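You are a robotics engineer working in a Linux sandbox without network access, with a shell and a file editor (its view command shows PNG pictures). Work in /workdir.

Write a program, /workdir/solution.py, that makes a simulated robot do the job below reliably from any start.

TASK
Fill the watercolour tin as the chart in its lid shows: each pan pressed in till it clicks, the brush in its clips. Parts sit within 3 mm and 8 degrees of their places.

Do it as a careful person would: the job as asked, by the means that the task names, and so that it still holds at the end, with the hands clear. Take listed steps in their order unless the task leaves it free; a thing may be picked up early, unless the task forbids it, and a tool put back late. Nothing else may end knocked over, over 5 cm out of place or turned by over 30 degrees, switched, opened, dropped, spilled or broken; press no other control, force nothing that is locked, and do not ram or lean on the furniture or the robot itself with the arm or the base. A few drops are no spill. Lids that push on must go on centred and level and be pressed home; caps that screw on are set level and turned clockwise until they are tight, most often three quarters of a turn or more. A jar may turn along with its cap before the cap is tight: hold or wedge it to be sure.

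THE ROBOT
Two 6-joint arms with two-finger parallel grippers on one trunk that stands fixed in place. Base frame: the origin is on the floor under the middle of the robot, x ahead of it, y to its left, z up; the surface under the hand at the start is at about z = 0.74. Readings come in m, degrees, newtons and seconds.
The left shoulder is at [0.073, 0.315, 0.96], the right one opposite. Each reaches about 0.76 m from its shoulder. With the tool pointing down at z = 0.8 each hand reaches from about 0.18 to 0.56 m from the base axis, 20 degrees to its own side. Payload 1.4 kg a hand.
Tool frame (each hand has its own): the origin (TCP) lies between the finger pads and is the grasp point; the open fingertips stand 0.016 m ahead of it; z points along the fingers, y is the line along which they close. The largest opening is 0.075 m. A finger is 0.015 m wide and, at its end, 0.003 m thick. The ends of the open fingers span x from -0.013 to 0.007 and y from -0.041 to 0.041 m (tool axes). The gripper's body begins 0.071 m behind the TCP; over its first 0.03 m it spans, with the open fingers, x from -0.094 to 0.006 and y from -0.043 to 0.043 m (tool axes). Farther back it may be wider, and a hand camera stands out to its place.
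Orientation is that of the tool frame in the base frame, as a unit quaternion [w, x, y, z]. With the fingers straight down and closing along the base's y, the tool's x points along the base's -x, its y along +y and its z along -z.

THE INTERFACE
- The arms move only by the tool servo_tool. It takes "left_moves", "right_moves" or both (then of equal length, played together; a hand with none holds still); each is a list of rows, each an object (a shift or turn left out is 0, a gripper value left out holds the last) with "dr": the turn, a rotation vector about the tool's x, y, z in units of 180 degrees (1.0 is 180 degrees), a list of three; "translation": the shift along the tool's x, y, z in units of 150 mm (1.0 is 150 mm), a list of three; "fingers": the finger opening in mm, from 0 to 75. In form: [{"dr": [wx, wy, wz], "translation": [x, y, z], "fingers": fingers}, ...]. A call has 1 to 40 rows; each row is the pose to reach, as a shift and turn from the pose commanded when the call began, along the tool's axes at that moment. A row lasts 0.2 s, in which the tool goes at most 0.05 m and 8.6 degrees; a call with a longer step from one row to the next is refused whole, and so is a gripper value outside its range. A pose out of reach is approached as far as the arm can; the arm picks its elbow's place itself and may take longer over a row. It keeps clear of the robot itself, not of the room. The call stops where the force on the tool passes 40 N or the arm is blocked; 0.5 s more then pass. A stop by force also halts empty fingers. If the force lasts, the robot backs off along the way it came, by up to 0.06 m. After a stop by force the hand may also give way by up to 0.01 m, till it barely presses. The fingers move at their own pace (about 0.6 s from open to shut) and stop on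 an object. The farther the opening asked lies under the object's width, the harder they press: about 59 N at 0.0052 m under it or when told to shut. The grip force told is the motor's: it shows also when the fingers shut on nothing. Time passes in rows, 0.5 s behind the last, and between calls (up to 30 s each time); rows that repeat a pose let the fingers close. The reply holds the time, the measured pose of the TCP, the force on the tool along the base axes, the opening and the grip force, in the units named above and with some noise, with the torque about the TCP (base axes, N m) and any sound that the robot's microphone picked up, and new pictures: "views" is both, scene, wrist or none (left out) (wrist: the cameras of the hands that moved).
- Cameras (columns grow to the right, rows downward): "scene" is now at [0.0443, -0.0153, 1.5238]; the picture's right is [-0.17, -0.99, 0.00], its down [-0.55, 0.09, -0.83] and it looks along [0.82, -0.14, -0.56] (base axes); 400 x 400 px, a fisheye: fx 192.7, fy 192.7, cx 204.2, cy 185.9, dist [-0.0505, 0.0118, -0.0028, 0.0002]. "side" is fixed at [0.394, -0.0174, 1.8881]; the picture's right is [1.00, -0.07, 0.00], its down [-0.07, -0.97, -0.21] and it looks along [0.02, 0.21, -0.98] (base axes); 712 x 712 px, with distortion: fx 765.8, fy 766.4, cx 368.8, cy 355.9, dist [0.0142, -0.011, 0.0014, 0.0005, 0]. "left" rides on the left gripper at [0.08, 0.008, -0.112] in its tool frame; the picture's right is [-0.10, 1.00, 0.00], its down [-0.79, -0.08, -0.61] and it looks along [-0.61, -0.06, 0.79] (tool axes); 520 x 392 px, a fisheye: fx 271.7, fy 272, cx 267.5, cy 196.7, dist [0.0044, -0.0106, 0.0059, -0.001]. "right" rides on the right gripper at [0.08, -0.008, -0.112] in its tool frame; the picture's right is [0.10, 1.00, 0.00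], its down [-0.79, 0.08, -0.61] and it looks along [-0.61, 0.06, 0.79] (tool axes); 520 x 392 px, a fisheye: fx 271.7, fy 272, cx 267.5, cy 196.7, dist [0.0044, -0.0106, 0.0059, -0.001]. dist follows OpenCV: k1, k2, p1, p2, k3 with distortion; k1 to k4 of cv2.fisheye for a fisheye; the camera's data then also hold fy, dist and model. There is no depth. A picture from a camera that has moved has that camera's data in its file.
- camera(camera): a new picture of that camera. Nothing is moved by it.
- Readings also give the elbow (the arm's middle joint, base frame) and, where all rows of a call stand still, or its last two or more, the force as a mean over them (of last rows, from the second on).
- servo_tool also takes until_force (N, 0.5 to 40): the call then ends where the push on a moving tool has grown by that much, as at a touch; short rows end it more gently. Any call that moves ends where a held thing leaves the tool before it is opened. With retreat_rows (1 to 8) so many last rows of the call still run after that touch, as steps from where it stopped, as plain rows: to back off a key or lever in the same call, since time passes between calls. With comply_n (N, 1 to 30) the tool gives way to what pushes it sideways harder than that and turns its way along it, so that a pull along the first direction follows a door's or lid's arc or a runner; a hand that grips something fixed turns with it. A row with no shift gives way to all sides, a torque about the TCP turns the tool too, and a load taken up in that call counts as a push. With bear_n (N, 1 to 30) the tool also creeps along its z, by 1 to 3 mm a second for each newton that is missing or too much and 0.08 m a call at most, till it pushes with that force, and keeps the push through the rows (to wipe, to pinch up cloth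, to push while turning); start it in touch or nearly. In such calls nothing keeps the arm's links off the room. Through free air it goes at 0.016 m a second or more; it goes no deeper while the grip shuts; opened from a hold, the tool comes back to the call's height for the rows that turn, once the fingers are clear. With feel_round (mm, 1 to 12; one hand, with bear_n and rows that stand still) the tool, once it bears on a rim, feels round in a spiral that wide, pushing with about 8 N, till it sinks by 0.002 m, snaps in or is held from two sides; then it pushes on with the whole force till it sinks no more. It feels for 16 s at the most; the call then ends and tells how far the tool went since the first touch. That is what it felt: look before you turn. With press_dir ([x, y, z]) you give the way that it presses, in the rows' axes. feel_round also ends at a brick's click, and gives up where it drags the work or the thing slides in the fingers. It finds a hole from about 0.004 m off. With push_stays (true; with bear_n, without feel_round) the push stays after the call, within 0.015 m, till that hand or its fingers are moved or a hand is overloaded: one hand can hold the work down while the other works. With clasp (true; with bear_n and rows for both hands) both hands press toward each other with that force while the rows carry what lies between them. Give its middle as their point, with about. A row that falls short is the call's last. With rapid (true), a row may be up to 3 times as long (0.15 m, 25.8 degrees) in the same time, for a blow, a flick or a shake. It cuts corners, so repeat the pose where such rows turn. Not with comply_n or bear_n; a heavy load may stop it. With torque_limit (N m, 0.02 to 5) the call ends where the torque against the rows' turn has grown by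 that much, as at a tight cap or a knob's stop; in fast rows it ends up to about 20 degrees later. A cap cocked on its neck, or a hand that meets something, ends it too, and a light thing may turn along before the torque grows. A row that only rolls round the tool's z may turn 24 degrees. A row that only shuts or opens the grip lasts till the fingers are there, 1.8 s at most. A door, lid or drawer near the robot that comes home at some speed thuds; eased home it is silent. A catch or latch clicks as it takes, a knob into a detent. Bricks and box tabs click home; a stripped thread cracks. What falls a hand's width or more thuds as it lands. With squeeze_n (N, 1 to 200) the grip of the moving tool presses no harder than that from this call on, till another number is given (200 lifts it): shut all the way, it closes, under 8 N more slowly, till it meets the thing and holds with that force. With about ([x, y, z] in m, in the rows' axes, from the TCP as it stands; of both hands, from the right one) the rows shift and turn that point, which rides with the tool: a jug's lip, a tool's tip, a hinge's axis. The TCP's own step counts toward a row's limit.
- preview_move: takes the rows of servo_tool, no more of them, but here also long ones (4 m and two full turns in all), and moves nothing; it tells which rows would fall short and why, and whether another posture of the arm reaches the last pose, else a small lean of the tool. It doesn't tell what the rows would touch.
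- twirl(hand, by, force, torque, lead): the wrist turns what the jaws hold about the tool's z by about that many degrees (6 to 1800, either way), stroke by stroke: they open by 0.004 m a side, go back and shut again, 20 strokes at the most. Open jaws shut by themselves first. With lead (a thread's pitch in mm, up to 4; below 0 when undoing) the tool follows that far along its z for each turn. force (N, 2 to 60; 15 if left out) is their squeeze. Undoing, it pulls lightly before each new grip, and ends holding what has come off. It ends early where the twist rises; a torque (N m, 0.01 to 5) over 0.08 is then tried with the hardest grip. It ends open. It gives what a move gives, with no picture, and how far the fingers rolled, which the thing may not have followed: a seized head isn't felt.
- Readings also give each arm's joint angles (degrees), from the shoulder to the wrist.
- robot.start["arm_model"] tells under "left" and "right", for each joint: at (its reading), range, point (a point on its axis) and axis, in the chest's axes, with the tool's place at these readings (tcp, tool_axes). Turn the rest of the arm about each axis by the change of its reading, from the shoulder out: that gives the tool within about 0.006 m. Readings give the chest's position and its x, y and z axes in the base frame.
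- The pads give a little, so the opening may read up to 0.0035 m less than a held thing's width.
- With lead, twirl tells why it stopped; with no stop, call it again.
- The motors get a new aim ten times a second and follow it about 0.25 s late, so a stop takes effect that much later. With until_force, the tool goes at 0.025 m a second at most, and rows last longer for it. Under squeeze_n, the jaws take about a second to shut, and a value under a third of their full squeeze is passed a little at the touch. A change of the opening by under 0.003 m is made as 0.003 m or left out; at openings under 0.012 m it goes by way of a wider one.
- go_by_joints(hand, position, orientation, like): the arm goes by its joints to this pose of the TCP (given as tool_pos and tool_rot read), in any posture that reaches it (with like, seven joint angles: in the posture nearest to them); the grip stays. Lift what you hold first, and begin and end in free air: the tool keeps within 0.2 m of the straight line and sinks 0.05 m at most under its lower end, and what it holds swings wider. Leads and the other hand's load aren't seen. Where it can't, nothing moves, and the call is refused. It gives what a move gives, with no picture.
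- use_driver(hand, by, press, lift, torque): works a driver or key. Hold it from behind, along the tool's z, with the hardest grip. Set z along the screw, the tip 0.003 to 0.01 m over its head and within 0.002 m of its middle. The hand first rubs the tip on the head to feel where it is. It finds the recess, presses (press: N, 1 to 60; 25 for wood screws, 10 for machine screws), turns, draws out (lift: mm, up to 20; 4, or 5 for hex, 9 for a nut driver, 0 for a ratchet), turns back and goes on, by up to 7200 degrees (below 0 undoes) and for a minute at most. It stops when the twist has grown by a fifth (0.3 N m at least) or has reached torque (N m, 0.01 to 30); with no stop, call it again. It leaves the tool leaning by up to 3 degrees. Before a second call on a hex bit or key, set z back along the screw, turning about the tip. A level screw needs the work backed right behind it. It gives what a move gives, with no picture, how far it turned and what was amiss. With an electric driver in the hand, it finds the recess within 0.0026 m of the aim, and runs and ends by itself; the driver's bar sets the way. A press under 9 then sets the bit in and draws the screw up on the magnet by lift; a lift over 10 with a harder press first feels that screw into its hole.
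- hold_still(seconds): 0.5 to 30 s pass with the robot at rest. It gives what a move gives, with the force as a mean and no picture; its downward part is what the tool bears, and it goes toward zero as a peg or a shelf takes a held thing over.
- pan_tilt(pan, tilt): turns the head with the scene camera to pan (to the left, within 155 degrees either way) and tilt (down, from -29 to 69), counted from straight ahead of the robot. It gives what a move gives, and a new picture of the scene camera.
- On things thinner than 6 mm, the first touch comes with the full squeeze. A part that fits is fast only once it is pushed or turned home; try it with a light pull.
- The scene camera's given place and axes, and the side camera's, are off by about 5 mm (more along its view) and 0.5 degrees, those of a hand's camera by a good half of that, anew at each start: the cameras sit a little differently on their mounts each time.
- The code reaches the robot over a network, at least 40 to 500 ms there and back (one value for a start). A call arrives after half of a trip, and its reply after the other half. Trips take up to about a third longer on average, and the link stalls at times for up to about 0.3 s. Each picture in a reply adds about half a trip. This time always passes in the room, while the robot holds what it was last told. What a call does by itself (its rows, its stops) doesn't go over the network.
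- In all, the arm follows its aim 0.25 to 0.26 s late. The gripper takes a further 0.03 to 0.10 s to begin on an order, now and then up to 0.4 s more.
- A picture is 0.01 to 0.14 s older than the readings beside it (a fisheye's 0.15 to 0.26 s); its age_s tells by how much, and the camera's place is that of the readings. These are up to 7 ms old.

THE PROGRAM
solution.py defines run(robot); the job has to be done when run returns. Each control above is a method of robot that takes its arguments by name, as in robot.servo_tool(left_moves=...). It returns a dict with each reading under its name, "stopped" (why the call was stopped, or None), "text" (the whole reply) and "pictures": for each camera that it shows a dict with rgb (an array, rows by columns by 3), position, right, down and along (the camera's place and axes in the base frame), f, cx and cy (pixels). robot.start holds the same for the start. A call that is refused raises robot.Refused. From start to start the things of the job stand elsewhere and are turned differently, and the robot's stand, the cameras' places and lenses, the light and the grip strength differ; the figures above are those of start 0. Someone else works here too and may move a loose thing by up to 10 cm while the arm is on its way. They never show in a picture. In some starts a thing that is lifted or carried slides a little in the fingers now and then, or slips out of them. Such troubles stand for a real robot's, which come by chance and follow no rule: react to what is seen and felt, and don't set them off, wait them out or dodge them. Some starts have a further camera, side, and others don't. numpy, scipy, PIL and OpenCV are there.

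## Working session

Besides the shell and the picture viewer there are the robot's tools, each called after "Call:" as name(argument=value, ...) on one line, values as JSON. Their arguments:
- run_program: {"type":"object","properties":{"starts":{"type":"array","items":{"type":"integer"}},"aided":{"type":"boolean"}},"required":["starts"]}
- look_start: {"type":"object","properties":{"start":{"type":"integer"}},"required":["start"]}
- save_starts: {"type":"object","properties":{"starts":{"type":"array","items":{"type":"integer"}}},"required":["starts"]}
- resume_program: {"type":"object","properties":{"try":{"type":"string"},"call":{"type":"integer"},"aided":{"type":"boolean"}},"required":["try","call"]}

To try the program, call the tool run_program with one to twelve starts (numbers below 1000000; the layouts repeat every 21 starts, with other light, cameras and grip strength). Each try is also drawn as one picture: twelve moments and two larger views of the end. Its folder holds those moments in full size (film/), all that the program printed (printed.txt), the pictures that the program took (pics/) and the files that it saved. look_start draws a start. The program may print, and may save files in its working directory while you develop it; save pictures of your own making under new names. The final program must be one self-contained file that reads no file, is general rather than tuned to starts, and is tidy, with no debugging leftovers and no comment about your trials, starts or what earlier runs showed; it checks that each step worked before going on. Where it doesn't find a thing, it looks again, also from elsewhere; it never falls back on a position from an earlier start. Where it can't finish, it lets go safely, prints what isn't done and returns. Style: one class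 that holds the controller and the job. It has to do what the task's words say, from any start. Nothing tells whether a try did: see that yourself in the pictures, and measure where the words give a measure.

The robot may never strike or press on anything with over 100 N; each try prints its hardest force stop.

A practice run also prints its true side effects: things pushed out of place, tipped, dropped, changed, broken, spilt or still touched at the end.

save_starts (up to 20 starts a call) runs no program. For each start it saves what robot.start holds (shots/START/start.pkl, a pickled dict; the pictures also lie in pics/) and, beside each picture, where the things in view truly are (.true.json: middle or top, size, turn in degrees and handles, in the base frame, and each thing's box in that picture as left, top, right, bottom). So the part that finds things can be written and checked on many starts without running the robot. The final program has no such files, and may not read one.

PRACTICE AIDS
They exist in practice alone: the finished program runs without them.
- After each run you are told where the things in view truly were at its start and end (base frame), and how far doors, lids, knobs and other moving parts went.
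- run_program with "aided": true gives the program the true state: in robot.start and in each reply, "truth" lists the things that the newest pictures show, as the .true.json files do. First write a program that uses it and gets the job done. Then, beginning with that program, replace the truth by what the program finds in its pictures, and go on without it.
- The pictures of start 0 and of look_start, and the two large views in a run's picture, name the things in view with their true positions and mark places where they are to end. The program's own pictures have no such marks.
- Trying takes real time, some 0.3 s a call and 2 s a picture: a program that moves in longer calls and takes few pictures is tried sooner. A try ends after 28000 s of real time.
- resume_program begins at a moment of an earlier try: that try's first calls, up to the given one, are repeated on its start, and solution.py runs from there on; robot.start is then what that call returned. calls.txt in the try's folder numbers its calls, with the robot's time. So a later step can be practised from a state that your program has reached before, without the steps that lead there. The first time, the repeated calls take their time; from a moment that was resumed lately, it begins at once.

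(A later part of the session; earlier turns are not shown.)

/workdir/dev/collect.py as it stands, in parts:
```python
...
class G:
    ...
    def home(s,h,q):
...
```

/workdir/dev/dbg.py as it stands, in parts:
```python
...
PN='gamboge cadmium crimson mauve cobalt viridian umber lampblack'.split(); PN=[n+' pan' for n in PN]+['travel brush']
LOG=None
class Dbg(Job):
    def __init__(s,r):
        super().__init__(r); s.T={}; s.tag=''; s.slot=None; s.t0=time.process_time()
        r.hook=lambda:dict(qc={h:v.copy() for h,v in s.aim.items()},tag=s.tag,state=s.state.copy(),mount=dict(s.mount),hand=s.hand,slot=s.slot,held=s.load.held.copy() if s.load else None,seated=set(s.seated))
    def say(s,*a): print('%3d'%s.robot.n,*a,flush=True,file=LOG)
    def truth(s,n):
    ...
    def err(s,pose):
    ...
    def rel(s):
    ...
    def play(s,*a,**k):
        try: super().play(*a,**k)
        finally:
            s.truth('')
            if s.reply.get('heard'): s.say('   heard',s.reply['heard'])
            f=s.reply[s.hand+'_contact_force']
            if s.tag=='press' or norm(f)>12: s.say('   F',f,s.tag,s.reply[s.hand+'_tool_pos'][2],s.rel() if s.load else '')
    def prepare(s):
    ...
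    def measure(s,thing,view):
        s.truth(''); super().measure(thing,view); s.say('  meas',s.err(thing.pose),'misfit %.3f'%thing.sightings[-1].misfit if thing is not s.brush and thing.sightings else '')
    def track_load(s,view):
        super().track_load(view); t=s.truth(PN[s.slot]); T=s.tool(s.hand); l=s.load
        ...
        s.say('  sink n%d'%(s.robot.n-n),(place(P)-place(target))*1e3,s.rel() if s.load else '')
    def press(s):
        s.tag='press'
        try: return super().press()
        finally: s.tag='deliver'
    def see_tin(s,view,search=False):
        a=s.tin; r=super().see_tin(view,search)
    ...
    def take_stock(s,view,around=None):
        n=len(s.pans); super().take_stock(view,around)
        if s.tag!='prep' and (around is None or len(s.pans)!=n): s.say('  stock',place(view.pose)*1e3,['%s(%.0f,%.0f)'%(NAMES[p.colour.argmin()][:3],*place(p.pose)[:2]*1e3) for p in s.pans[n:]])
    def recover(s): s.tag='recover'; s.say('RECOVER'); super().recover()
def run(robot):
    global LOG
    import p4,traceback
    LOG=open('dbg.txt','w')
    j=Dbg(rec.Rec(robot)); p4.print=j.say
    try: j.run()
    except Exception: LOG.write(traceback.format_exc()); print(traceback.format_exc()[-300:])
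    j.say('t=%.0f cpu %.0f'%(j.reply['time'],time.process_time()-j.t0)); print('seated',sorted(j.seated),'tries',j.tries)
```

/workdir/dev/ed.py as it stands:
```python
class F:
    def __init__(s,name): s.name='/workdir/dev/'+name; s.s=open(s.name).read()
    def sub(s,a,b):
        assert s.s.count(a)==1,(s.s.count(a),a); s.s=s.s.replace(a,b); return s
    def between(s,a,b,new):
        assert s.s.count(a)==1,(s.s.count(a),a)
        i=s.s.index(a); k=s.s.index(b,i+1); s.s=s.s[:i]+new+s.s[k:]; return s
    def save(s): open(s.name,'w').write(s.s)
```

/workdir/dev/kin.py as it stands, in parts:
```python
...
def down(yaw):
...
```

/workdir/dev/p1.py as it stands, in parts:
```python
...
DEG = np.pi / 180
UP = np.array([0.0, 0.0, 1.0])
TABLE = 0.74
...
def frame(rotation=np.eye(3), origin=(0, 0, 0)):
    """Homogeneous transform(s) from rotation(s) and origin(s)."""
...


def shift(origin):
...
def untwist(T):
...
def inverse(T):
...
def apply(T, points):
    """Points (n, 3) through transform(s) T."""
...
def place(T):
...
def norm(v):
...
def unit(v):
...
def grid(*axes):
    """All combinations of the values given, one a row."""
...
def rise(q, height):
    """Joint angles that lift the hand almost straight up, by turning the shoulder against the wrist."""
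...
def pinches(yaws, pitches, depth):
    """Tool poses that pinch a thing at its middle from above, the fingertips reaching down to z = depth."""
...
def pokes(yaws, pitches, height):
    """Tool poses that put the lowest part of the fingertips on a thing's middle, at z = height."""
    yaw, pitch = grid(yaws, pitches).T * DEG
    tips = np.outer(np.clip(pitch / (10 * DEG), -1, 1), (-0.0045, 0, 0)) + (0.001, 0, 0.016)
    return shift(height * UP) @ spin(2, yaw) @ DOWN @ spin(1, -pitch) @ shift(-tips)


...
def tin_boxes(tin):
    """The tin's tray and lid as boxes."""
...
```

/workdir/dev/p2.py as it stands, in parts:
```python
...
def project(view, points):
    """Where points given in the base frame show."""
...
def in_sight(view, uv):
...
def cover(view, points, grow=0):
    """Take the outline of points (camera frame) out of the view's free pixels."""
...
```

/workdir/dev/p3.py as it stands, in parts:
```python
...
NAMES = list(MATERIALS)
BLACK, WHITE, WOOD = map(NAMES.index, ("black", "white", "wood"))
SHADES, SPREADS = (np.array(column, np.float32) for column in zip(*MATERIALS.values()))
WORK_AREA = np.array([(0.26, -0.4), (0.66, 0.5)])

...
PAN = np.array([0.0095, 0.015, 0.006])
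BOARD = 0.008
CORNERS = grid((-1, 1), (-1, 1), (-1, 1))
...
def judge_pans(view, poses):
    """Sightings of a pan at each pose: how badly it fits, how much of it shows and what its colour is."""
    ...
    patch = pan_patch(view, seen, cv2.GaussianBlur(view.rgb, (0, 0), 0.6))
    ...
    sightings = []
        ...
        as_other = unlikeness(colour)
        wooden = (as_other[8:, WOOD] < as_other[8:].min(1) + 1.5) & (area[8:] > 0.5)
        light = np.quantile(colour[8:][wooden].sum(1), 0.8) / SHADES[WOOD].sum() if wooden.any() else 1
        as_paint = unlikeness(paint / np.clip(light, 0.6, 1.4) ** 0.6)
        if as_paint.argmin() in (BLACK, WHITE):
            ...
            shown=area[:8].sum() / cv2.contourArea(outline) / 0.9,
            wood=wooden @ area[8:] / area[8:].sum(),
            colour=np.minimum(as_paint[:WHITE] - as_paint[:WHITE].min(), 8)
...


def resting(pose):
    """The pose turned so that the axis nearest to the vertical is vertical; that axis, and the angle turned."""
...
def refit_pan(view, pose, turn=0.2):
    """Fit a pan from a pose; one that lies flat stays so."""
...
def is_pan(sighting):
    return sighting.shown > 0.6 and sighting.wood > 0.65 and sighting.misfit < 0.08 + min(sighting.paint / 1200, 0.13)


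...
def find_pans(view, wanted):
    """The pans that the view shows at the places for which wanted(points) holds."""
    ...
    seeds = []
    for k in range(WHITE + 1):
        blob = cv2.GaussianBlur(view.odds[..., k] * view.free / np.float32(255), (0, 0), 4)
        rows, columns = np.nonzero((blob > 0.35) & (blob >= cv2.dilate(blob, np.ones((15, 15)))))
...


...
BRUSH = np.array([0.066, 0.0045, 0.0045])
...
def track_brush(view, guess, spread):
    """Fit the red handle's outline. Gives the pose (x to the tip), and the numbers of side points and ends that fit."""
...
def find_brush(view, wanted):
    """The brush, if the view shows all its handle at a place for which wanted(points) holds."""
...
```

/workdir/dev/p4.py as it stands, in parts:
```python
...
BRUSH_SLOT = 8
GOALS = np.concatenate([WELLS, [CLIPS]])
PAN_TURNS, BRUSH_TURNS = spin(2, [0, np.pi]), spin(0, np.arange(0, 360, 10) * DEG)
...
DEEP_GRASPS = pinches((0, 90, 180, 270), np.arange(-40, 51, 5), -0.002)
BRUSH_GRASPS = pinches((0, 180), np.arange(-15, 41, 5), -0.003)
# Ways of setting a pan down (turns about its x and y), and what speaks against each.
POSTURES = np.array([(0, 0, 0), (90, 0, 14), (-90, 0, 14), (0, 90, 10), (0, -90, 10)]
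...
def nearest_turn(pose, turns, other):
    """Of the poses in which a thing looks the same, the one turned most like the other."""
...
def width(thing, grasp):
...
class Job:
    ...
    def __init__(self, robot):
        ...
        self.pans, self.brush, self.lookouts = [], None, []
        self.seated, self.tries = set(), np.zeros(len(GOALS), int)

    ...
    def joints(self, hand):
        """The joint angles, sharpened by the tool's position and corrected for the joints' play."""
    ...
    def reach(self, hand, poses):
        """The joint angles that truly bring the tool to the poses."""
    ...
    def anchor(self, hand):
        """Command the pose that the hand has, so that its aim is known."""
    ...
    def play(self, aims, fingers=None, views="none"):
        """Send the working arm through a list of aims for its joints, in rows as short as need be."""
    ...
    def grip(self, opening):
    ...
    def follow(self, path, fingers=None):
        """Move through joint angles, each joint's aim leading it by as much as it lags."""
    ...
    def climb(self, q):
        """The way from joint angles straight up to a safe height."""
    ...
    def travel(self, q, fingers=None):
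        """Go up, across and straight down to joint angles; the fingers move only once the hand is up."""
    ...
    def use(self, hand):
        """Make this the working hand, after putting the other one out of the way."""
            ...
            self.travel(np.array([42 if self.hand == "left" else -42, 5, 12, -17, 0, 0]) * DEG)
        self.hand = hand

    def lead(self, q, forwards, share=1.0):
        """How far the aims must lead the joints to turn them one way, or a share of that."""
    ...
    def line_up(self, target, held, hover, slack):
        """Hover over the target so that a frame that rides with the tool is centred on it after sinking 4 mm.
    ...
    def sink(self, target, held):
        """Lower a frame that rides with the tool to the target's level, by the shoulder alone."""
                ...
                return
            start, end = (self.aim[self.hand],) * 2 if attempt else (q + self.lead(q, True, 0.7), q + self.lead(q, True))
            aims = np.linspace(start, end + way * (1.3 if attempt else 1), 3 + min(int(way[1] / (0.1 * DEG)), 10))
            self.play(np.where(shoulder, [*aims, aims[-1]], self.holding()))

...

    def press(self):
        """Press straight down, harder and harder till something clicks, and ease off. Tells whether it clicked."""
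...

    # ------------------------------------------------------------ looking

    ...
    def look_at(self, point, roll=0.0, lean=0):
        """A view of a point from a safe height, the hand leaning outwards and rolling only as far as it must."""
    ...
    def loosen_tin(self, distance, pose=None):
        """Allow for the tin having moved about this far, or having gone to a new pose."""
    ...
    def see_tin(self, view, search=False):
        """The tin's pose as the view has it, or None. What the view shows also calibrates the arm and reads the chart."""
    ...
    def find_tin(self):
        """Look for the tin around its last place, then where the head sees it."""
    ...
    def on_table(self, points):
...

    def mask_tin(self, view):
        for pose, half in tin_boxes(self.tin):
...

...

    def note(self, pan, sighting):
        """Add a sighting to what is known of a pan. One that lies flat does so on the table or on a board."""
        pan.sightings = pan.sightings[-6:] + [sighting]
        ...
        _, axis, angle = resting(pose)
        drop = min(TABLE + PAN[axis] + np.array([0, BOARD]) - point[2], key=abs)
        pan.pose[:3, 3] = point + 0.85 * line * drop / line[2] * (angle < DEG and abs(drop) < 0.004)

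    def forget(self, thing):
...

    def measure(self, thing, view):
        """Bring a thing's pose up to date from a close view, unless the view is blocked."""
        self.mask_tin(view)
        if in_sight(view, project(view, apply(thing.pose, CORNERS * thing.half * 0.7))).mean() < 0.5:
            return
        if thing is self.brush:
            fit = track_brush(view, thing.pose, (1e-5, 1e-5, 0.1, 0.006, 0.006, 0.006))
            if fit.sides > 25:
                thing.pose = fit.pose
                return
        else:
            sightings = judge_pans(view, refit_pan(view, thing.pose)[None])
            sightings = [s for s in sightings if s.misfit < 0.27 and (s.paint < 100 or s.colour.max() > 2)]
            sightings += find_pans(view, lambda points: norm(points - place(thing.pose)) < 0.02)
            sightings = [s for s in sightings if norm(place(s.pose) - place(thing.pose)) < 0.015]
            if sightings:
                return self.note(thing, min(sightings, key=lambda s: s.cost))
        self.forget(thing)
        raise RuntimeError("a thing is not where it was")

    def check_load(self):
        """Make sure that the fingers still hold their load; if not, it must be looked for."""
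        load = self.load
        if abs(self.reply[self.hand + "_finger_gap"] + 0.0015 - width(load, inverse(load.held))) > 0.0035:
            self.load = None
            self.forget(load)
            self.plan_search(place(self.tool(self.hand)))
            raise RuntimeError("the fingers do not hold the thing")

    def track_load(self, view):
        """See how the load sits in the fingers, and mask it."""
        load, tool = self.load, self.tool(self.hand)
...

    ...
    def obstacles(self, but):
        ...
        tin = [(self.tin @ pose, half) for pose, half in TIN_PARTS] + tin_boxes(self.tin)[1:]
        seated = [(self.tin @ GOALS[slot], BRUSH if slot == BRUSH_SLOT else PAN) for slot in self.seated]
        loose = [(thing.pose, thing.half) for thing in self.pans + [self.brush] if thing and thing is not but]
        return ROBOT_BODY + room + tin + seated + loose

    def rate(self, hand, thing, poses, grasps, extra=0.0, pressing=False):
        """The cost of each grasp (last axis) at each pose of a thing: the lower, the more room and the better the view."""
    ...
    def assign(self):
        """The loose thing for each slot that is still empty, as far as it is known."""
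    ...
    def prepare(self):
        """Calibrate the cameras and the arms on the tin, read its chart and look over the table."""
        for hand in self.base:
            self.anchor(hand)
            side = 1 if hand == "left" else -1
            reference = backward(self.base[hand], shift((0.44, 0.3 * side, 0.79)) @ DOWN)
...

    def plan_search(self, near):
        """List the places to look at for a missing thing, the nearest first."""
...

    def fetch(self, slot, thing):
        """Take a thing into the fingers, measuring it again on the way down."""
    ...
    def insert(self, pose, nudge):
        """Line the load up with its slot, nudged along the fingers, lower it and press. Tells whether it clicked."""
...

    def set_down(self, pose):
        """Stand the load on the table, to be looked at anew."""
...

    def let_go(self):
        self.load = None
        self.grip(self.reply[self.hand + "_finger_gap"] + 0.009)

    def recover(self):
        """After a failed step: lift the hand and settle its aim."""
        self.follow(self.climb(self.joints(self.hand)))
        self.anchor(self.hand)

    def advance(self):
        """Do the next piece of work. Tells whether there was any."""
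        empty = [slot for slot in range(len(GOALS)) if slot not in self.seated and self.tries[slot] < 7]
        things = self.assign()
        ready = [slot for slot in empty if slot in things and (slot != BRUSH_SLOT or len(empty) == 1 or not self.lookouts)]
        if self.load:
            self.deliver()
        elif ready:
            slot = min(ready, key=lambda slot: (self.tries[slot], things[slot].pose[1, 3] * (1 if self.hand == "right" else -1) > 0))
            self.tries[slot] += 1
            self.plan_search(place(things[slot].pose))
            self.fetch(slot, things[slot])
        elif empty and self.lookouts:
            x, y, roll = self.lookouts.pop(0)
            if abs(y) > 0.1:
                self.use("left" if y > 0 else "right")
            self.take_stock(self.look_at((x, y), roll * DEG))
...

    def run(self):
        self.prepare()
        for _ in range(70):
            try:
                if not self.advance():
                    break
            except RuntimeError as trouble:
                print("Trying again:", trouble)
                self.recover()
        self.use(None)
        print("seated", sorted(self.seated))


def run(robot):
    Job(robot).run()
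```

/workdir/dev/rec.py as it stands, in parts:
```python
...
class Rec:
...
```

View /workdir/dev/m1.png

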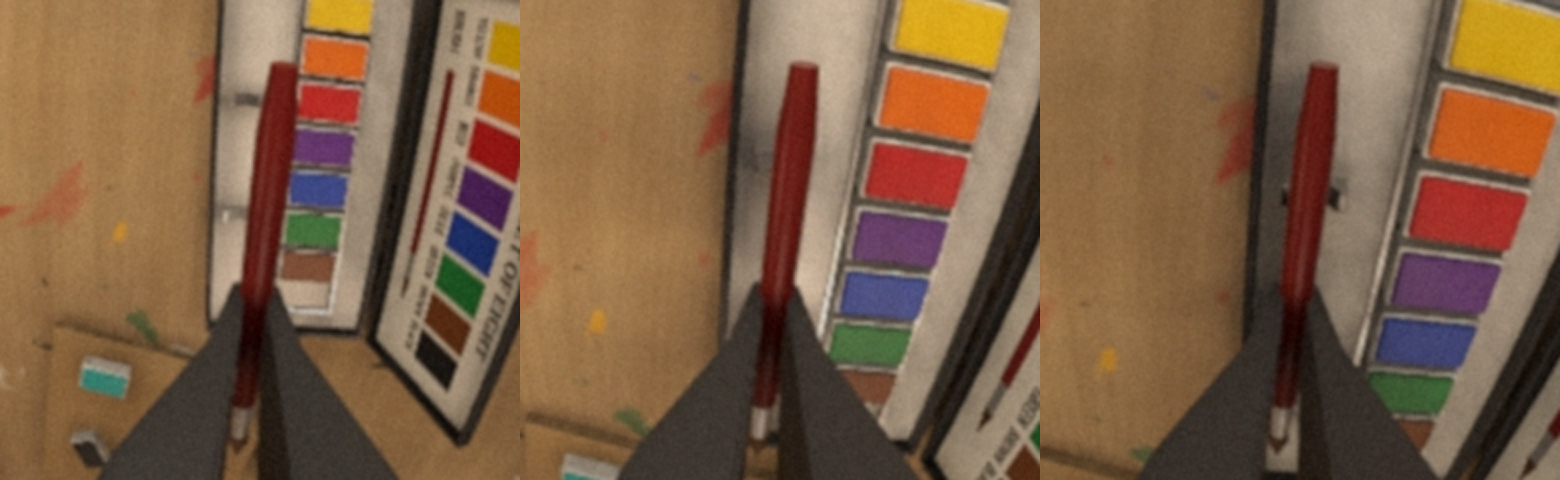

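```bash
cd /workdir/dev; python - <<'E'
from ed import F
F('p1.py').sub("(-0.0045, 0, 0)) + (0.001, 0, 0.016)","(0.005, 0, 0)) + (0.001, 0, 0.016)").save()
f=F('p3.py')
f.sub('''        wooden = (as_other[8:, WOOD] < as_other[8:].min(1) + 1.5) & (area[8:] > 0.5)
        light = np.quantile(colour[8:][wooden].sum(1), 0.8) / SHADES[WOOD].sum() if wooden.any() else 1
''','''        bare_ground = (as_other[8:, view.ground] < as_other[8:].min(1) + 1.5) & (area[8:] > 0.5)
        light = np.quantile(colour[8:][bare_ground].sum(1), 0.8) / GROUND_LIGHT[view.ground] if bare_ground.any() else 1
''').sub("wood=wooden @ area[8:] / area[8:].sum(),","alone=bare_ground @ area[8:] / area[8:].sum(),")
f.sub('''    return sighting.shown > 0.6 and sighting.wood > 0.65 and sighting.misfit < 0.08 + min(sighting.paint / 1200, 0.13)
''','''    if sighting.view.ground == WHITE:
        return sighting.shown > 0.45 and sighting.paint > 60 and sighting.misfit < 0.3
    return sighting.shown > 0.6 and sighting.alone > 0.65 and sighting.misfit < 0.08 + min(sighting.paint / 1200, 0.13)
''')
f.sub("WORK_AREA = np.array","GROUND_LIGHT = {WOOD: SHADES[WOOD].sum(), WHITE: 600}\nWORK_AREA = np.array")
f.sub("    for k in range(WHITE + 1):\n","    for k in range(view.ground):\n")
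f.save()

f=F('p4.py')
f.sub('''BRUSH_GRASPS = pinches((0, 180), np.arange(-15, 41, 5), -0.003)
''','''BRUSH_GRASPS = pinches((0, 180), np.arange(-15, 41, 5), -0.002)
PAN_POKES = pokes((0, 90), np.arange(-20, 31, 5), 0.006)
BRUSH_POKES = pokes((0, 90, 180, 270), np.arange(-10, 21, 5), 0.0042)
''')
f.sub('''        self.hand = hand

    def lead''','''        if hand not in (self.hand, None):
            self.anchor(hand)
        self.hand = hand

    def lead''')
f.sub('''            start, end = (self.aim[self.hand],) * 2 if attempt else (q + self.lead(q, True, 0.7), q + self.lead(q, True))
''','''            start, end = (self.aim[self.hand],) * 2 if attempt else (q + self.lead(q, True, 0.7), q + self.lead(q, True, 0.93))
''')
f.between('''    def press(self):''','''    # ------------------------------------------------------------ looking''','''    def press(self, forces):
        """Press straight down, harder and harder till something clicks, and ease off."""
        rest, q, clicks = self.aim[self.hand], self.joints(self.hand), self.clicks
        push = self.push(q)
        most = ((10.3 * DEG - (rest - q) * np.sign(push)) / (np.abs(push) + 1e-9)).min()
        for force in np.unique(np.minimum(forces, most)):
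            self.play(np.linspace(self.aim[self.hand], rest + force * push, 5)[[1, 2, 3, 4, 4]])
            if self.clicks > clicks:
                break
        self.play(np.linspace(self.aim[self.hand], self.joints(self.hand), 7)[1:])

''')
f.between('''    def mask_tin(self, view):''','''    def note(self''','''    def in_tin(self, points):
        return (np.abs(apply(inverse(self.tin), points)[:, :2]) < (0.104, 0.047)).all(1)

    def masked(self, view, inside):
        """A copy of the view for finding things inside the tin or beside it, with the rest of the tin masked."""
        view = SimpleNamespace(**{**vars(view), "free": view.free.copy(), "ground": WHITE if inside else WOOD})
        tray, lid = tin_boxes(self.tin)
        for pose, half in [lid] + (self.seated_boxes() if inside else [tray]):
            cover(view, apply(inverse(view.pose) @ pose, grid(np.linspace(-1, 1, 7), (-1, 0, 1), (-1, 1)) * half), 1)
        return view

    def seated_boxes(self):
        return [(self.tin @ GOALS[slot], BRUSH if slot == BRUSH_SLOT else PAN) for slot in self.seated]

    def take_stock(self, view, around=None):
        """Note the pans and the brush that the view shows, or just those around a point, and forget what has gone."""
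        def wanted(points):
            return self.on_table(points) & (True if around is None else norm(points - around) < 0.13)

        self.see_tin(view)
        table, tray = self.masked(view, False), self.masked(view, True)
        sightings = find_pans(table, lambda points: wanted(points) & ~self.in_tin(points))
        if self.tries.any():
            sightings += find_pans(tray, lambda points: wanted(points) & self.in_tin(points))
        unseen = [pan for pan in self.pans if pan is not self.load]
        for sighting in sightings:
            line = unit(place(sighting.pose) - place(view.pose))
            offs = [place(pan.pose) - place(sighting.pose) for pan in unseen]
            same = [pan for pan, off in zip(unseen, offs) if norm(np.cross(off, line)) < 0.011 and norm(off) < 0.025]
            if not same:
                same = [SimpleNamespace(half=PAN, turns=PAN_TURNS, pose=sighting.pose, sightings=[], past=np.zeros(WHITE))]
                self.pans += same
            unseen = [pan for pan in unseen if pan is not same[0]]
            self.note(same[0], sighting)
        for pan in unseen:
            if wanted(place(pan.pose)[None])[0] and norm(place(pan.pose) - place(view.pose)) < 0.25:
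                twin = any(norm(place(pan.pose) - place(other.pose)) < 0.014 for other in self.pans if other is not pan)
                if twin or not self.measure(pan, view):
                    self.forget(pan)
        fit = find_brush(tray, wanted) if BRUSH_SLOT not in self.seated else None
        if fit:
            distance = norm(place(fit.pose) - place(view.pose))
            if not self.brush or distance < self.brush.distance or norm(place(fit.pose) - place(self.brush.pose)) > 0.045:
                self.brush = SimpleNamespace(half=BRUSH, turns=BRUSH_TURNS, pose=fit.pose, distance=distance)

''')
f.sub('''One that lies flat does so on the table or on a board."""''','''One that lies flat does so at one of a few levels."""''')
f.sub('''        drop = min(TABLE + PAN[axis] + np.array([0, BOARD]) - point[2], key=abs)
''','''        levels = (0.006, 0.0095, 0.017) if self.in_tin(point[None])[0] else (0, BOARD)
        drop = min(TABLE + PAN[axis] + np.array(levels) - point[2], key=abs)
''')
f.between('''    def measure(self, thing, view):''','''    def track_load''','''    def measure(self, thing, view):
        """Bring a thing's pose up to date from a close view, unless that is blocked. Tells whether it is still there."""
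        view = self.masked(view, self.in_tin(place(thing.pose)[None])[0])
        if in_sight(view, project(view, apply(thing.pose, CORNERS * thing.half * 0.7))).mean() < 0.5:
            return True
        if thing is self.brush:
            fit = track_brush(view, thing.pose, (1e-5, 1e-5, 0.1, 0.006, 0.006, 0.006))
            thing.pose = fit.pose
            return fit.sides > 25
        sightings = judge_pans(view, refit_pan(view, thing.pose)[None])
        sightings = [s for s in sightings if s.misfit < 0.27 and (s.paint < 100 or s.colour.max() > 2)]
        sightings += find_pans(view, lambda points: norm(points - place(thing.pose)) < 0.02)
        sightings = [s for s in sightings if norm(place(s.pose) - place(thing.pose)) < 0.015]
        if sightings:
            self.note(thing, min(sightings, key=lambda s: s.cost))
        return bool(sightings)

    def lose(self, thing, near, why):
        """Give up what is known of a thing, so that it is looked for anew."""
        self.forget(thing)
        self.plan_search(near)
        raise RuntimeError(why)

    def check_load(self):
        """Make sure that the fingers still hold their load."""
        load, tool = self.load, self.tool(self.hand)
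        if abs(self.reply[self.hand + "_finger_gap"] + 0.0015 - width(load, inverse(load.held))) > 0.0035:
            self.load = None
            self.lose(load, place(tool), "the fingers do not hold the thing")

''')
f.sub('''        seated = [(self.tin @ GOALS[slot], BRUSH if slot == BRUSH_SLOT else PAN) for slot in self.seated]
''','').sub("room + tin + seated + loose","room + tin + self.seated_boxes() + loose")
f.sub('''            self.anchor(hand)
            side = 1''','''            side = 1''')
f.between('''    def fetch(self''','''    def set_down''','''    def inspect(self, slot, thing, hand, tool):
        """Look at a thing again, from above the pose from which it is to be handled. Gives the thing for the slot."""
        self.use(hand)
        self.take_stock(self.look_at(place(thing.pose), self.reach(hand, tool)[5]), place(thing.pose))
        found = self.assign().get(slot)
        if not found or norm(place(found.pose) - place(thing.pose)) > 0.05:
            raise RuntimeError("the thing is not where it was, or has another colour")
        return found

    def fetch(self, slot, thing):
        """Take a thing into the fingers, measuring it again on the way down."""
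        plan = self.plan(thing, slot)
        thing = self.inspect(slot, thing, plan.hand, thing.pose @ plan.grasp)
        plan = self.plan(thing, slot)
        self.use(plan.hand)
        held = inverse(plan.grasp)
        self.travel(rise(self.reach(self.hand, thing.pose @ plan.grasp), 0.035), width(thing, plan.grasp) + 0.012)
        above = np.abs(thing.pose[2, :3]) @ thing.half + thing.pose[2, 3] - apply(thing.pose @ plan.grasp, [0.016 * UP])[0, 2]
        for hover, slack in ((min(above, 0.018) + 0.006, 0.002), (0.004, 0.001)):
            before = thing.pose
            if not self.measure(thing, self.view()):
                self.lose(thing, place(before), "the thing is not where it was")
            if norm(untwist(inverse(before) @ thing.pose)[:3]) > 15 * DEG:
                raise RuntimeError("the thing lies otherwise than it seemed")
            self.line_up(thing.pose, held, hover, slack)
        self.sink(thing.pose, held)
        held = inverse(self.tool(self.hand)) @ thing.pose
        self.grip(0)
        axis = held[:3, np.abs(held[1, :3]).argmax()]
        square = Rotation.from_rotvec(np.cross(axis, (0, np.sign(axis[1]), 0))).as_matrix()
        thing.held = thing.grasped = frame(square @ held[:3, :3], place(held) * (1, 0, 1))
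        self.load, thing.slot, thing.attempts = thing, slot, 0
        self.pokes[slot] = 0
        self.check_load()

    def deliver(self):
        """Carry the load to its slot and press it home, or set it down on the table for another grasp."""
        thing = self.load
        thing.attempts += 1
        plan = self.plan(thing, thing.slot, thing.attempts < 3)
        view = self.look_at(place(plan.pose), self.reach(self.hand, plan.pose @ plan.grasp)[5])
        self.loosen_tin(0.001)
        if not plan.final:
            self.take_stock(view, place(plan.pose))
        elif self.see_tin(view) is None:
            self.find_tin()
        plan = self.plan(thing, thing.slot, thing.attempts < 3)
        self.travel(rise(self.reach(self.hand, plan.pose @ plan.grasp), 0.03))
        if not plan.final:
            self.line_up(plan.pose, thing.held, 0.008, 0.003)
            self.sink(shift(-0.001 * UP) @ plan.pose, thing.held)
            return self.let_go()
        for attempt in range(3):
            if attempt:
                self.follow(list(rise(self.joints(self.hand), np.array([0.006, 0.012, 0.018]))))
            clicks = self.clicks
            goal = self.lower(thing, thing.slot, plan.pose, ((0.016, 0.0015), (0.0085, 0.0008), (0.0085, 0.0007)))
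            self.check_load()
            height = (self.tool(self.hand) @ thing.held)[2, 3] - goal[2, 3]
            self.press((8, 14, 19))
            if self.clicks > clicks:
                self.seat(thing.slot, thing)
            if self.clicks > clicks or height < 0.002:
                break
        self.let_go()

    def lower(self, thing, slot, pose, hovers):
        """Line the hand up over a slot, looking again at each height, and lower it. Gives the slot's pose."""
        for hover, slack in hovers:
            tin = self.see_tin(self.view())
            goal = nearest_turn((self.tin if tin is None else tin) @ GOALS[slot], thing.turns, pose)
            if norm(place(goal) - place(pose)) > 0.012:
                raise RuntimeError("the tin has moved")
            self.line_up(goal, thing.held, hover, slack)
        self.sink(goal, thing.held)
        return goal

    def in_place(self, slot, thing):
        """Whether a thing lies in or on its slot, so that a push would send it home."""
        off = untwist(inverse(nearest_turn(self.tin @ GOALS[slot], thing.turns, thing.pose)) @ thing.pose)
        return norm(off[3:5]) < 0.0035 and abs(off[5]) < 0.007 and norm(off[:3]) < 15 * DEG

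    def poke(self, slot, thing):
        """Press a thing that lies in its slot home with the fingertips."""
        poses = self.tin @ GOALS[slot] @ thing.turns[:2 if thing is not self.brush else 1]
        tools = BRUSH_POKES if thing is self.brush else PAN_POKES
        costs = np.array([self.rate(hand, thing, poses, tools, 2.0 * (hand != self.hand), True) for hand in self.base])
        which, turn, tool = np.unravel_index(costs.argmin(), costs.shape)
        self.pokes[slot] += 1
        if not np.isfinite(costs.min()):
            raise RuntimeError("there is no way to press the thing home")
        self.use(list(self.base)[which])
        thing.held, clicks = inverse(tools[tool]), self.clicks
        self.travel(rise(self.reach(self.hand, poses[turn] @ tools[tool]), 0.03), 0.012 * (thing is not self.brush))
        self.lower(thing, slot, poses[turn], ((0.012, 0.002), (0.008, 0.001)))
        self.press((8, 14, 19, 24, 30))
        if self.clicks > clicks:
            return self.seat(slot, thing)
        self.review(thing)

    def seat(self, slot, thing):
        self.seated.add(slot)
        self.forget(thing)

''')
f.between('''    def set_down''','''    def advance''','''    def let_go(self):
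        """Open the fingers; unless the load has clicked home, see how it lies then."""
        thing, self.load = self.load, None
        thing.pose = resting(self.tool(self.hand) @ thing.held)[0]
        self.grip(self.reply[self.hand + "_finger_gap"] + 0.009)
        if thing.slot not in self.seated:
            self.review(thing)

    def review(self, thing):
        """Measure a thing anew after touching it."""
        if thing is self.brush:
            thing.distance = np.inf
        else:
            thing.sightings, thing.past = [], np.minimum(thing.colour - thing.colour.min(), 8)
        self.plan_search(place(thing.pose))
        self.take_stock(self.look_at(place(thing.pose), self.joints(self.hand)[5]), place(thing.pose))

    def recover(self):
        """After a failed step: lift the hand, settle its aim and see whether it still has its load."""
        self.follow(self.climb(self.joints(self.hand)))
        self.anchor(self.hand)
        if self.load:
            self.check_load()

''')
f.sub('''            self.fetch(slot, things[slot])
''','''            (self.poke if self.in_place(slot, things[slot]) and self.pokes[slot] < 2 else self.fetch)(slot, things[slot])
''')
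f.sub("self.seated, self.tries = set(), np.zeros(len(GOALS), int)","self.seated, self.tries, self.pokes = set(), np.zeros(len(GOALS), int), np.zeros(len(GOALS), int)")
f.between('''    def run(self):''','''def run(robot)''','''    def run(self):
        self.prepare()
        failed = False
        for _ in range(70):
            try:
                if failed:
                    self.recover()
                failed = False
                if not self.advance():
                    break
            except RuntimeError as trouble:
                print("Trying again:", trouble)
                failed = True
        self.use(None)
        print("seated", sorted(self.seated))


''')
f.save()
f=F('dbg.py')
f.sub('''        s.truth(''); super().measure(thing,view); s.say('  meas',s.err(thing.pose),'misfit %.3f'%thing.sightings[-1].misfit if thing is not s.brush and thing.sightings else '')
''','''        s.truth(''); ok=super().measure(thing,view)
        if s.stocking:
            if not ok: s.say('  gone',NAMES[thing.colour.argmin()],place(thing.pose)*1e3)
        else: s.say('  meas',ok,s.err(thing.pose),'misfit %.3f'%thing.sightings[-1].misfit if thing is not s.brush and thing.sightings else '')
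        return ok
    def poke(s,slot,thing):
        s.slot=slot; s.tag='poke'; s.say('POKE',PN[slot],'t=%.0f'%s.reply['time'],s.rel()); super().poke(slot,thing); s.say('  DONE' if s.slot in s.seated else '  left',PN[s.slot],s.rel())
    def review(s,thing):
        super().review(thing); t=s.assign().get(s.slot); s.say('  review',t and s.err(t.pose),t and s.in_place(s.slot,t),s.rel())
    def advance(s):
        if s.reply['time']>LIMIT: s.say('TIME LIMIT'); return False
        return super().advance()
''').sub("LOG=None\n","LOG=None; LIMIT=1500\n").sub("s.tag=''; s.slot","s.tag=''; s.stocking=False; s.slot")
f.sub('''    def press(s):
        s.tag='press'
        try: return super().press()
        finally: s.tag='deliver'
''','''    def press(s,*a):
        tag,s.tag=s.tag,'press'
        try: return super().press(*a)
        finally: s.tag=tag
''').sub("n=len(s.pans); super().take_stock(view,around)\n","old=list(s.pans); s.stocking=True; super().take_stock(view,around); s.stocking=False; new=[p for p in s.pans if not any(p is o for o in old)]\n")
f.sub("(around is None or len(s.pans)!=n)","(around is None or new)").sub("for p in s.pans[n:]])","for p in new])")
f.sub("s.reply[s.hand+'_tool_pos'][2],s.rel() if s.load else '')","s.reply[s.hand+'_tool_pos'][2],s.rel() if s.slot is not None else '')")
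f.sub("def run(robot):\n","def run(robot,cls=None):\n").sub("j=Dbg(rec.Rec(robot))","j=(cls or Dbg)(rec.Rec(robot))")
f.save()
E
cat > x1.py <<'E'
from dbg import *
class X(Dbg):
    def advance(s):
        if s.tries[8]>=4 and not s.load or 8 in s.seated:
            if s.tries[:8].sum()>=3 and not s.load: return False
            s.tries[8]=9
            return super().advance()
        if s.load: s.deliver(); return True
        t=s.assign().get(8)
        if not t: return super().advance()
        s.tries[8]+=1
        (s.poke if s.in_place(8,t) and s.pokes[8]<2 else s.fetch)(8,t); return True
E
cat > ../solution.py <<'E'
import sys,os; sys.path.insert(0,'/workdir/dev'); os.environ['OPENBLAS_NUM_THREADS']='1'
import dbg,x1
def run(robot): dbg.run(robot,x1.X)
E
python -c "import x1"
```

```text
(no output)
```

Call:
run_program(starts=[30,29], aided=true)

```text
start 30: the program ran to its end; ended at 525 s after 215 calls; force stops 0; side effects: none; picture: runs/024_start30/film.png
truly, at the start (base frame, m): watercolour tin middle [0.432, -0.07, 0.746], turned 96.0 degrees; travel brush middle [0.426, -0.27, 0.762], turned -90.0 degrees; gamboge pan middle [0.568, 0.153, 0.754], turned 151.0 degrees; cadmium pan middle [0.465, -0.254, 0.754], turned 84.0 degrees; crimson pan middle [0.527, 0.223, 0.746], turned -100.0 degrees; mauve pan middle [0.552, -0.332, 0.754], turned 33.0 degrees; cobalt pan middle [0.42, 0.073, 0.752], turned -15.0 degrees; viridian pan middle [0.536, 0.186, 0.754], turned -99.0 degrees; umber pan middle [0.493, -0.311, 0.754], turned -21.0 degrees; lampblack pan middle [0.469, 0.16, 0.754], turned -170.0 degrees; watercolour tin lid middle [0.362, -0.078, 0.795], turned to 112.0 degrees (shut 0.0, open 112.0);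 brush board middle [0.488, -0.27, 0.751], turned -90.0 degrees; rose pan middle [0.518, -0.251, 0.754], turned -90.0 degrees; turquoise pan middle [0.52, 0.087, 0.754], turned -99.0 degrees; pan board middle [0.492, 0.143, 0.744], turned -99.0 degrees
truly, at the end (base frame, m): watercolour tin middle [0.432, -0.07, 0.746], turned 96.0 degrees; travel brush middle [0.462, -0.068, 0.752], turned 97.0 degrees; gamboge pan middle [0.568, 0.153, 0.754], turned 151.0 degrees; cadmium pan middle [0.46, -0.224, 0.754], turned 92.0 degrees; crimson pan middle [0.527, 0.223, 0.746], turned -100.0 degrees; mauve pan middle [0.425, -0.082, 0.752], turned 97.0 degrees; cobalt pan middle [0.42, 0.073, 0.752], turned -15.0 degrees; viridian pan middle [0.536, 0.186, 0.754], turned -99.0 degrees; umber pan middle [0.418, -0.017, 0.752], turned 96.0 degrees; lampblack pan middle [0.469, 0.16, 0.754], turned -170.0 degrees; brush board middle [0.488, -0.27, 0.751], turned -90.0 degrees; rose pan middle [0.518, -0.251, 0.754], turned -90.0 degrees; watercolour tin lid middle [0.362, -0.078, 0.795], turned to 112.0 degrees (shut 0.0, open 112.0)
truly, parts that move: watercolour tin lid turns from 0 (shut) to 112 (open) degrees: 112 at the start, 112 to 112 on the way, 112 at the end
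seated [] tries [0 1 0 1 0 0 1 0 9]

start 29: the program ran to its end; ended at 746 s after 306 calls; force stops 0; side effects: none; picture: runs/024_start29/film.png
truly, at the start (base frame, m): watercolour tin middle [0.425, -0.067, 0.746], turned 71.0 degrees; travel brush middle [0.426, -0.28, 0.762], turned -86.0 degrees; gamboge pan middle [0.47, 0.143, 0.754], turned 5.0 degrees; cadmium pan middle [0.473, -0.277, 0.754], turned -92.0 degrees; crimson pan middle [0.545, 0.145, 0.754], turned -154.0 degrees; mauve pan middle [0.569, -0.221, 0.746], turned -176.0 degrees; cobalt pan middle [0.42, 0.081, 0.754], turned 37.0 degrees; viridian pan middle [0.543, 0.202, 0.754], turned -136.0 degrees; umber pan middle [0.518, -0.326, 0.754], turned 4.0 degrees; lampblack pan middle [0.451, 0.2, 0.754], turned -90.0 degrees; brush board middle [0.488, -0.276, 0.751], turned -86.0 degrees; rose pan middle [0.516, -0.254, 0.754], turned -86.0 degrees; pan board middle [0.488, 0.15, 0.744], turned -90.0 degrees
truly, at the end (base frame, m): watercolour tin middle [0.425, -0.067, 0.746], turned 71.0 degrees; travel brush middle [0.324, 0.15, 0.744], turned 60.0 degrees; gamboge pan middle [0.393, -0.137, 0.751], turned -108.0 degrees; cadmium pan middle [0.473, -0.277, 0.754], turned -92.0 degrees; crimson pan middle [0.407, -0.095, 0.752], turned -109.0 degrees; mauve pan middle [0.569, -0.221, 0.746], turned -176.0 degrees; cobalt pan middle [0.419, -0.053, 0.753], turned 71.0 degrees; viridian pan middle [0.543, 0.202, 0.754], turned -136.0 degrees; umber pan middle [0.517, -0.326, 0.754], turned 4.0 degrees; lampblack pan middle [0.451, 0.2, 0.754], turned -90.0 degrees; brush board middle [0.488, -0.276, 0.751], turned -86.0 degrees; rose pan middle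 [0.516, -0.254, 0.754], turned -86.0 degrees
truly, parts that move: watercolour tin lid turns from 0 (shut) to 112 (open) degrees: 112 at the start, 112 to 112 on the way, 112 at the end
seated [0] tries [1 0 1 0 1 0 0 0 9]
```

```bash
cd /workdir; grep -v -E "settle|  load|  line|  meas" runs/024_start30/dbg.txt | cut -c1-140 | sed -n 5,200p
```

```text
 70 pur3:22(553,-329) blu6:22(420,71) bro4:17(495,-309) pin4:29(518,-248) bro2:8(493,-309) tur4:29(521,88) ora3:16(465,-252) pin1:7(524,-248
 70 FETCH travel brush t=166
 70   plan right final 3.0 pitch 5 w 9 [ 36.6  48.9  -5.2 -55.1  -2.7  62.4]
 72   plan right final 3.0 pitch 5 w 9 [ 36.6  48.9  -5.2 -55.1  -2.7  62.4]
 82   sink n2 [ 0.6  0.1 -0.9] 
 83   held [ 1.3 -0.  13.6] gap 0.0065
 83   plan right final 3.6 pitch 5 w 9 [ 36.6  49.1  -5.2 -55.2  -2.8  62.4]
 86   plan right final 3.9 pitch 5 w 9 [ 34.5  57.  -21.5 -38.1   2.6  64. ]
 99   sink n3 [ 0.2 -0.5  1.5] true [-1.1 -0.   1. ] yaw 0 tilt 2
100    F [-1.6, -0.6, 9.9] press 0.7648 true [-1.1 -0.   1. ] yaw 0 tilt 2
101    F [-5.1, -2.1, 17.2] press 0.7631 true [-1.1 -0.   1. ] yaw 0 tilt 2
102    F [-0.6, -0.1, 20.6] press 0.7617 true [-1.1 -0.   1. ] yaw 1 tilt 15
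103    F [1.4, 2.3, 3.6] press 0.765 true [-1.1 -0.   1. ] yaw 0 tilt 19
107   stock [ 474.2 -147.2 1003.2] ['red(462,-110)', 'yel(451,-52)']
107   review err [  3.5 -29.3   1.1] tilt 0/19 False true [-1.1 -0.   1. ] yaw 0 tilt 19
107   left travel brush true [-1.1 -0.   1. ] yaw 0 tilt 19
107 FETCH travel brush t=263
107   plan right stop 12.6 pitch -15 w 9 [-18.5  25.8  47.2 -67.9  11.1 -68.8]
109   gone red [ 462.4 -110.2  811.6]
109   stock [ 469.6 -177.6 1000.6] ['yel(459,-115)']
109 Trying again: there is no way to take the thing to its place
109 RECOVER
111 FETCH travel brush t=273
111 Trying again: there is no way to take the thing to its place
111 RECOVER
113 FETCH travel brush t=277
113 Trying again: there is no way to take the thing to its place
113 RECOVER
115 FETCH cadmium pan t=281
115   plan right final 2.2 pitch 5 w 19 [ 25.3  47.4  -3.8 -48.4  -3.9 -16.7]
117   stock [ 386.6 -254.7 1000.2] ['ora(461,-224)', 'bla(423,-169)', 'bla(450,-168)', 'bla(480,-151)']
117   plan right final 3.5 pitch 10 w 30 [ 28.5  43.    3.9 -50.6   7.   69.9]
119 Trying again: the thing is not where it was
119 RECOVER
121 FETCH mauve pan t=296
121   plan right final 2.7 pitch 15 w 30 [ 32.   44.3   1.3 -52.1  11.3  65.8]
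123   plan right final 2.7 pitch 20 w 30 [ 30.   42.8   4.2 -55.2  16.   67.3]
133   sink n2 [-0.9  0.9 -3.6] 
134   held [ 2.6 -0.  14.1] gap 0.0291
134   plan right final 1.8 pitch 20 w 30 [ 29.9  43.2   4.6 -56.   16.3  67.4]
137   plan right final 2.2 pitch 22 w 30 [ 28.9  42.5   6.1 -57.5  18.3  68. ]
147   sink n3 [-0.6 -0.4  3.1] true [-2.2 -0.1  4. ] yaw 1 tilt 3
148    F [-4.3, -1.9, 16.6] press 0.764 true [-2.2 -0.1  3. ] yaw 1 tilt 3
149    F [-3.4, -0.5, 20.6] press 0.7632 true [-2.2 -0.1  3. ] yaw 1 tilt 3
150    F [-2.2, -0.6, 25.7] press 0.7612 true [-2.2 -0.1  3. ] yaw 1 tilt 3
151    F [1.1, 0.3, 5.7] press 0.7659 true [-2.2 -0.1  3. ] yaw 1 tilt 3
163   sink n3 [-0.2  0.5  3.4] true [-0.2 -0.3  4. ] yaw 1 tilt 1
164    F [-2.5, -2.2, 15.8] press 0.7646 true [-0.2 -0.3  4. ] yaw 1 tilt 1
165    F [-1.7, -1.2, 20.9] press 0.7637 true [-0.2 -0.3  3. ] yaw 1 tilt 1
166    F [-1.1, -1.3, 24.7] press 0.7624 true [-0.2 -0.3  3. ] yaw 1 tilt 1
167    F [0.3, -0.6, 5.4] press 0.7664 true [-0.2 -0.3  4. ] yaw 1 tilt 1
176   sink n3 [0.4 0.4 3.2] true [-1.2 -0.2  4. ] yaw 0 tilt 1
177    F [-3.0, -0.9, 15.0] press 0.7645 true [-1.2 -0.2  3. ] yaw 0 tilt 1
178    F [-1.5, -1.9, 20.0] press 0.7638 true [-1.2 -0.2  3. ] yaw 0 tilt 1
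179    F [0.0, -1.6, 24.2] press 0.7625 true [-1.2 -0.2  3. ] yaw 0 tilt 1
180    F [-0.9, -0.2, 4.2] press 0.7663 true [-1.2 -0.2  3. ] yaw 0 tilt 1
184   gone yellow [ 459.4 -114.7  759. ]
184   stock [ 442.6 -158.7 1003. ] ['red(457,-118)', 'red(453,-69)']
184   review err [-0.8  1.6 -5.1] tilt 0/0 True true [-0.2 -0.3  1. ] yaw 1 tilt 0
184   left mauve pan true [-0.2 -0.3  1. ] yaw 1 tilt 0
184 FETCH umber pan t=442
184   plan right final 1.3 pitch 5 w 30 [ 42.8  55.8 -20.2 -38.8   1.9  55.6]
186   plan right final 1.3 pitch 5 w 30 [ 42.8  55.8 -20.2 -38.8   1.9  55.6]
194   sink n2 [-1.3  0.1 -1. ] 
195   held [ 0.4  0.  16. ] gap 0.0289
195   plan right final 1.0 pitch 4 w 30 [ 42.9  56.1 -20.5 -38.5   1.4  55.6]
198   plan right final 1.0 pitch 5 w 30 [ 42.7  55.7 -19.9 -38.9   1.6  55.9]
206   sink n1 [-0.7  0.3  0.9] true [-0.8 -0.1  2. ] yaw 0 tilt 4
207    F [-3.3, -2.3, 9.8] press 0.7675 true [-0.7  0.9  1. ] yaw 0 tilt 4
208    F [-2.1, -0.3, 16.8] press 0.7662 true [-0.8 -0.1  1. ] yaw 0 tilt 4
209    F [0.0, 0.5, 20.8] press 0.7656 true [-0.8 -0.1  1. ] yaw 0 tilt 4
210    F [-0.2, -1.6, 4.6] press 0.769 true [-0.8 -0.1  1. ] yaw 0 tilt 4
214   gone red [452.7 -69.4 793.5]
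214   stock [ 429.4  -94.8 1003.1] ['red(446,-86)', 'red(450,-87)', 'red(445,-66)']
214   review err [  75.4 -292.3    1.6] tilt 0/0 False true [-0.8 -0.1  1. ] yaw 0 tilt 0
214   left umber pan true [-0.8 -0.1  1. ] yaw 0 tilt 0
215 seated []
215 t=525 cpu 42
```

```bash
cd /workdir; cat >> dev/dbg.py <<'E'
def restore(s,run,n):
    x=rec.load('/workdir/runs/'+run)[n+1][3]
    s.aim,s.state,s.mount,s.hand,s.seated=x['qc'],x['state'],x['mount'],x['hand'],x['seated']
    s.doubt=s.doubt*0.01; s.doubt[-3:,-3:]=np.diag([.001,.001,.01])**2; s.edge=0.62; s.tries[0]=1
E
cat > dev/x2.py <<'E'
from dbg import *
class X(Dbg):
    def review(s,thing): s.follow(list(rise(s.joints(s.hand), np.array([0.006, 0.012, 0.018]))))
    def run(s):
        restore(s,'024_start30',104)
        t=s.brush=SimpleNamespace(half=BRUSH,turns=BRUSH_TURNS,pose=s.tin@CLIPS,distance=0)
        s.poke(8,t)
        if 8 in s.seated: return
        for dx in (0.03,-0.03):
            GOALS[8,0,3]=dx; s.poke(8,t)
            if 8 in s.seated: return
E
sed -i 's/x1/x2/g' solution.py; python dev/show.py 024_start30 f 107 184 214
```

```text
(no output)
```

Call:
resume_program(try="runs/024_start30", call=104, aided=true)

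```text
start 30: the program ran to its end; ended at 372 s after 50 calls; force stops 0; side effects: none; picture: runs/025_start30/film.png
truly, at the start (base frame, m): watercolour tin middle [0.432, -0.07, 0.746], turned 96.0 degrees; travel brush middle [0.426, -0.27, 0.762], turned -90.0 degrees; gamboge pan middle [0.568, 0.153, 0.754], turned 151.0 degrees; cadmium pan middle [0.465, -0.254, 0.754], turned 84.0 degrees; crimson pan middle [0.527, 0.223, 0.746], turned -100.0 degrees; mauve pan middle [0.552, -0.332, 0.754], turned 33.0 degrees; cobalt pan middle [0.42, 0.073, 0.752], turned -15.0 degrees; viridian pan middle [0.536, 0.186, 0.754], turned -99.0 degrees; umber pan middle [0.493, -0.311, 0.754], turned -21.0 degrees; lampblack pan middle [0.469, 0.16, 0.754], turned -170.0 degrees; watercolour tin lid middle [0.362, -0.078, 0.795], turned to 112.0 degrees (shut 0.0, open 112.0); brush board middle [0.488, -0.27, 0.751], turned -90.0 degrees; rose pan middle [0.518, -0.251, 0.754], turned -90.0 degrees; turquoise pan middle [0.52, 0.087, 0.754], turned -99.0 degrees; pan board middle [0.492, 0.143, 0.744], turned -99.0 degrees
truly, at the end (base frame, m): watercolour tin middle [0.432, -0.07, 0.746], turned 96.0 degrees; travel brush middle [0.462, -0.068, 0.752], turned 96.0 degrees; gamboge pan middle [0.568, 0.153, 0.754], turned 151.0 degrees; cadmium pan middle [0.46, -0.224, 0.754], turned 92.0 degrees; crimson pan middle [0.527, 0.223, 0.746], turned -100.0 degrees; mauve pan middle [0.552, -0.332, 0.754], turned 33.0 degrees; cobalt pan middle [0.42, 0.073, 0.752], turned -15.0 degrees; viridian pan middle [0.536, 0.186, 0.754], turned -99.0 degrees; umber pan middle [0.493, -0.311, 0.754], turned -21.0 degrees; lampblack pan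 middle [0.469, 0.16, 0.754], turned -170.0 degrees; watercolour tin lid middle [0.362, -0.078, 0.795], turned to 112.0 degrees (shut 0.0, open 112.0); rose pan middle [0.518, -0.251, 0.754], turned -90.0 degrees; brush board middle [0.488, -0.27, 0.751], turned -90.0 degrees; turquoise pan middle [0.52, 0.087, 0.754], turned -99.0 degrees; pan board middle [0.492, 0.143, 0.744], turned -99.0 degrees; etching paper middle [0.77, 0.09, 0.85], its own corners [[0.695, -0.005, 0.85], [0.845, -0.005, 0.85], [0.845, 0.185, 0.85], [0.695, 0.185, 0.85]], 100% lying open
truly, parts that move: watercolour tin lid turns from 0 (shut) to 112 (open) degrees: 112 at the start, 112 to 112 on the way, 112 at the end
seated [] tries [1 0 0 0 0 0 0 0 0]
```

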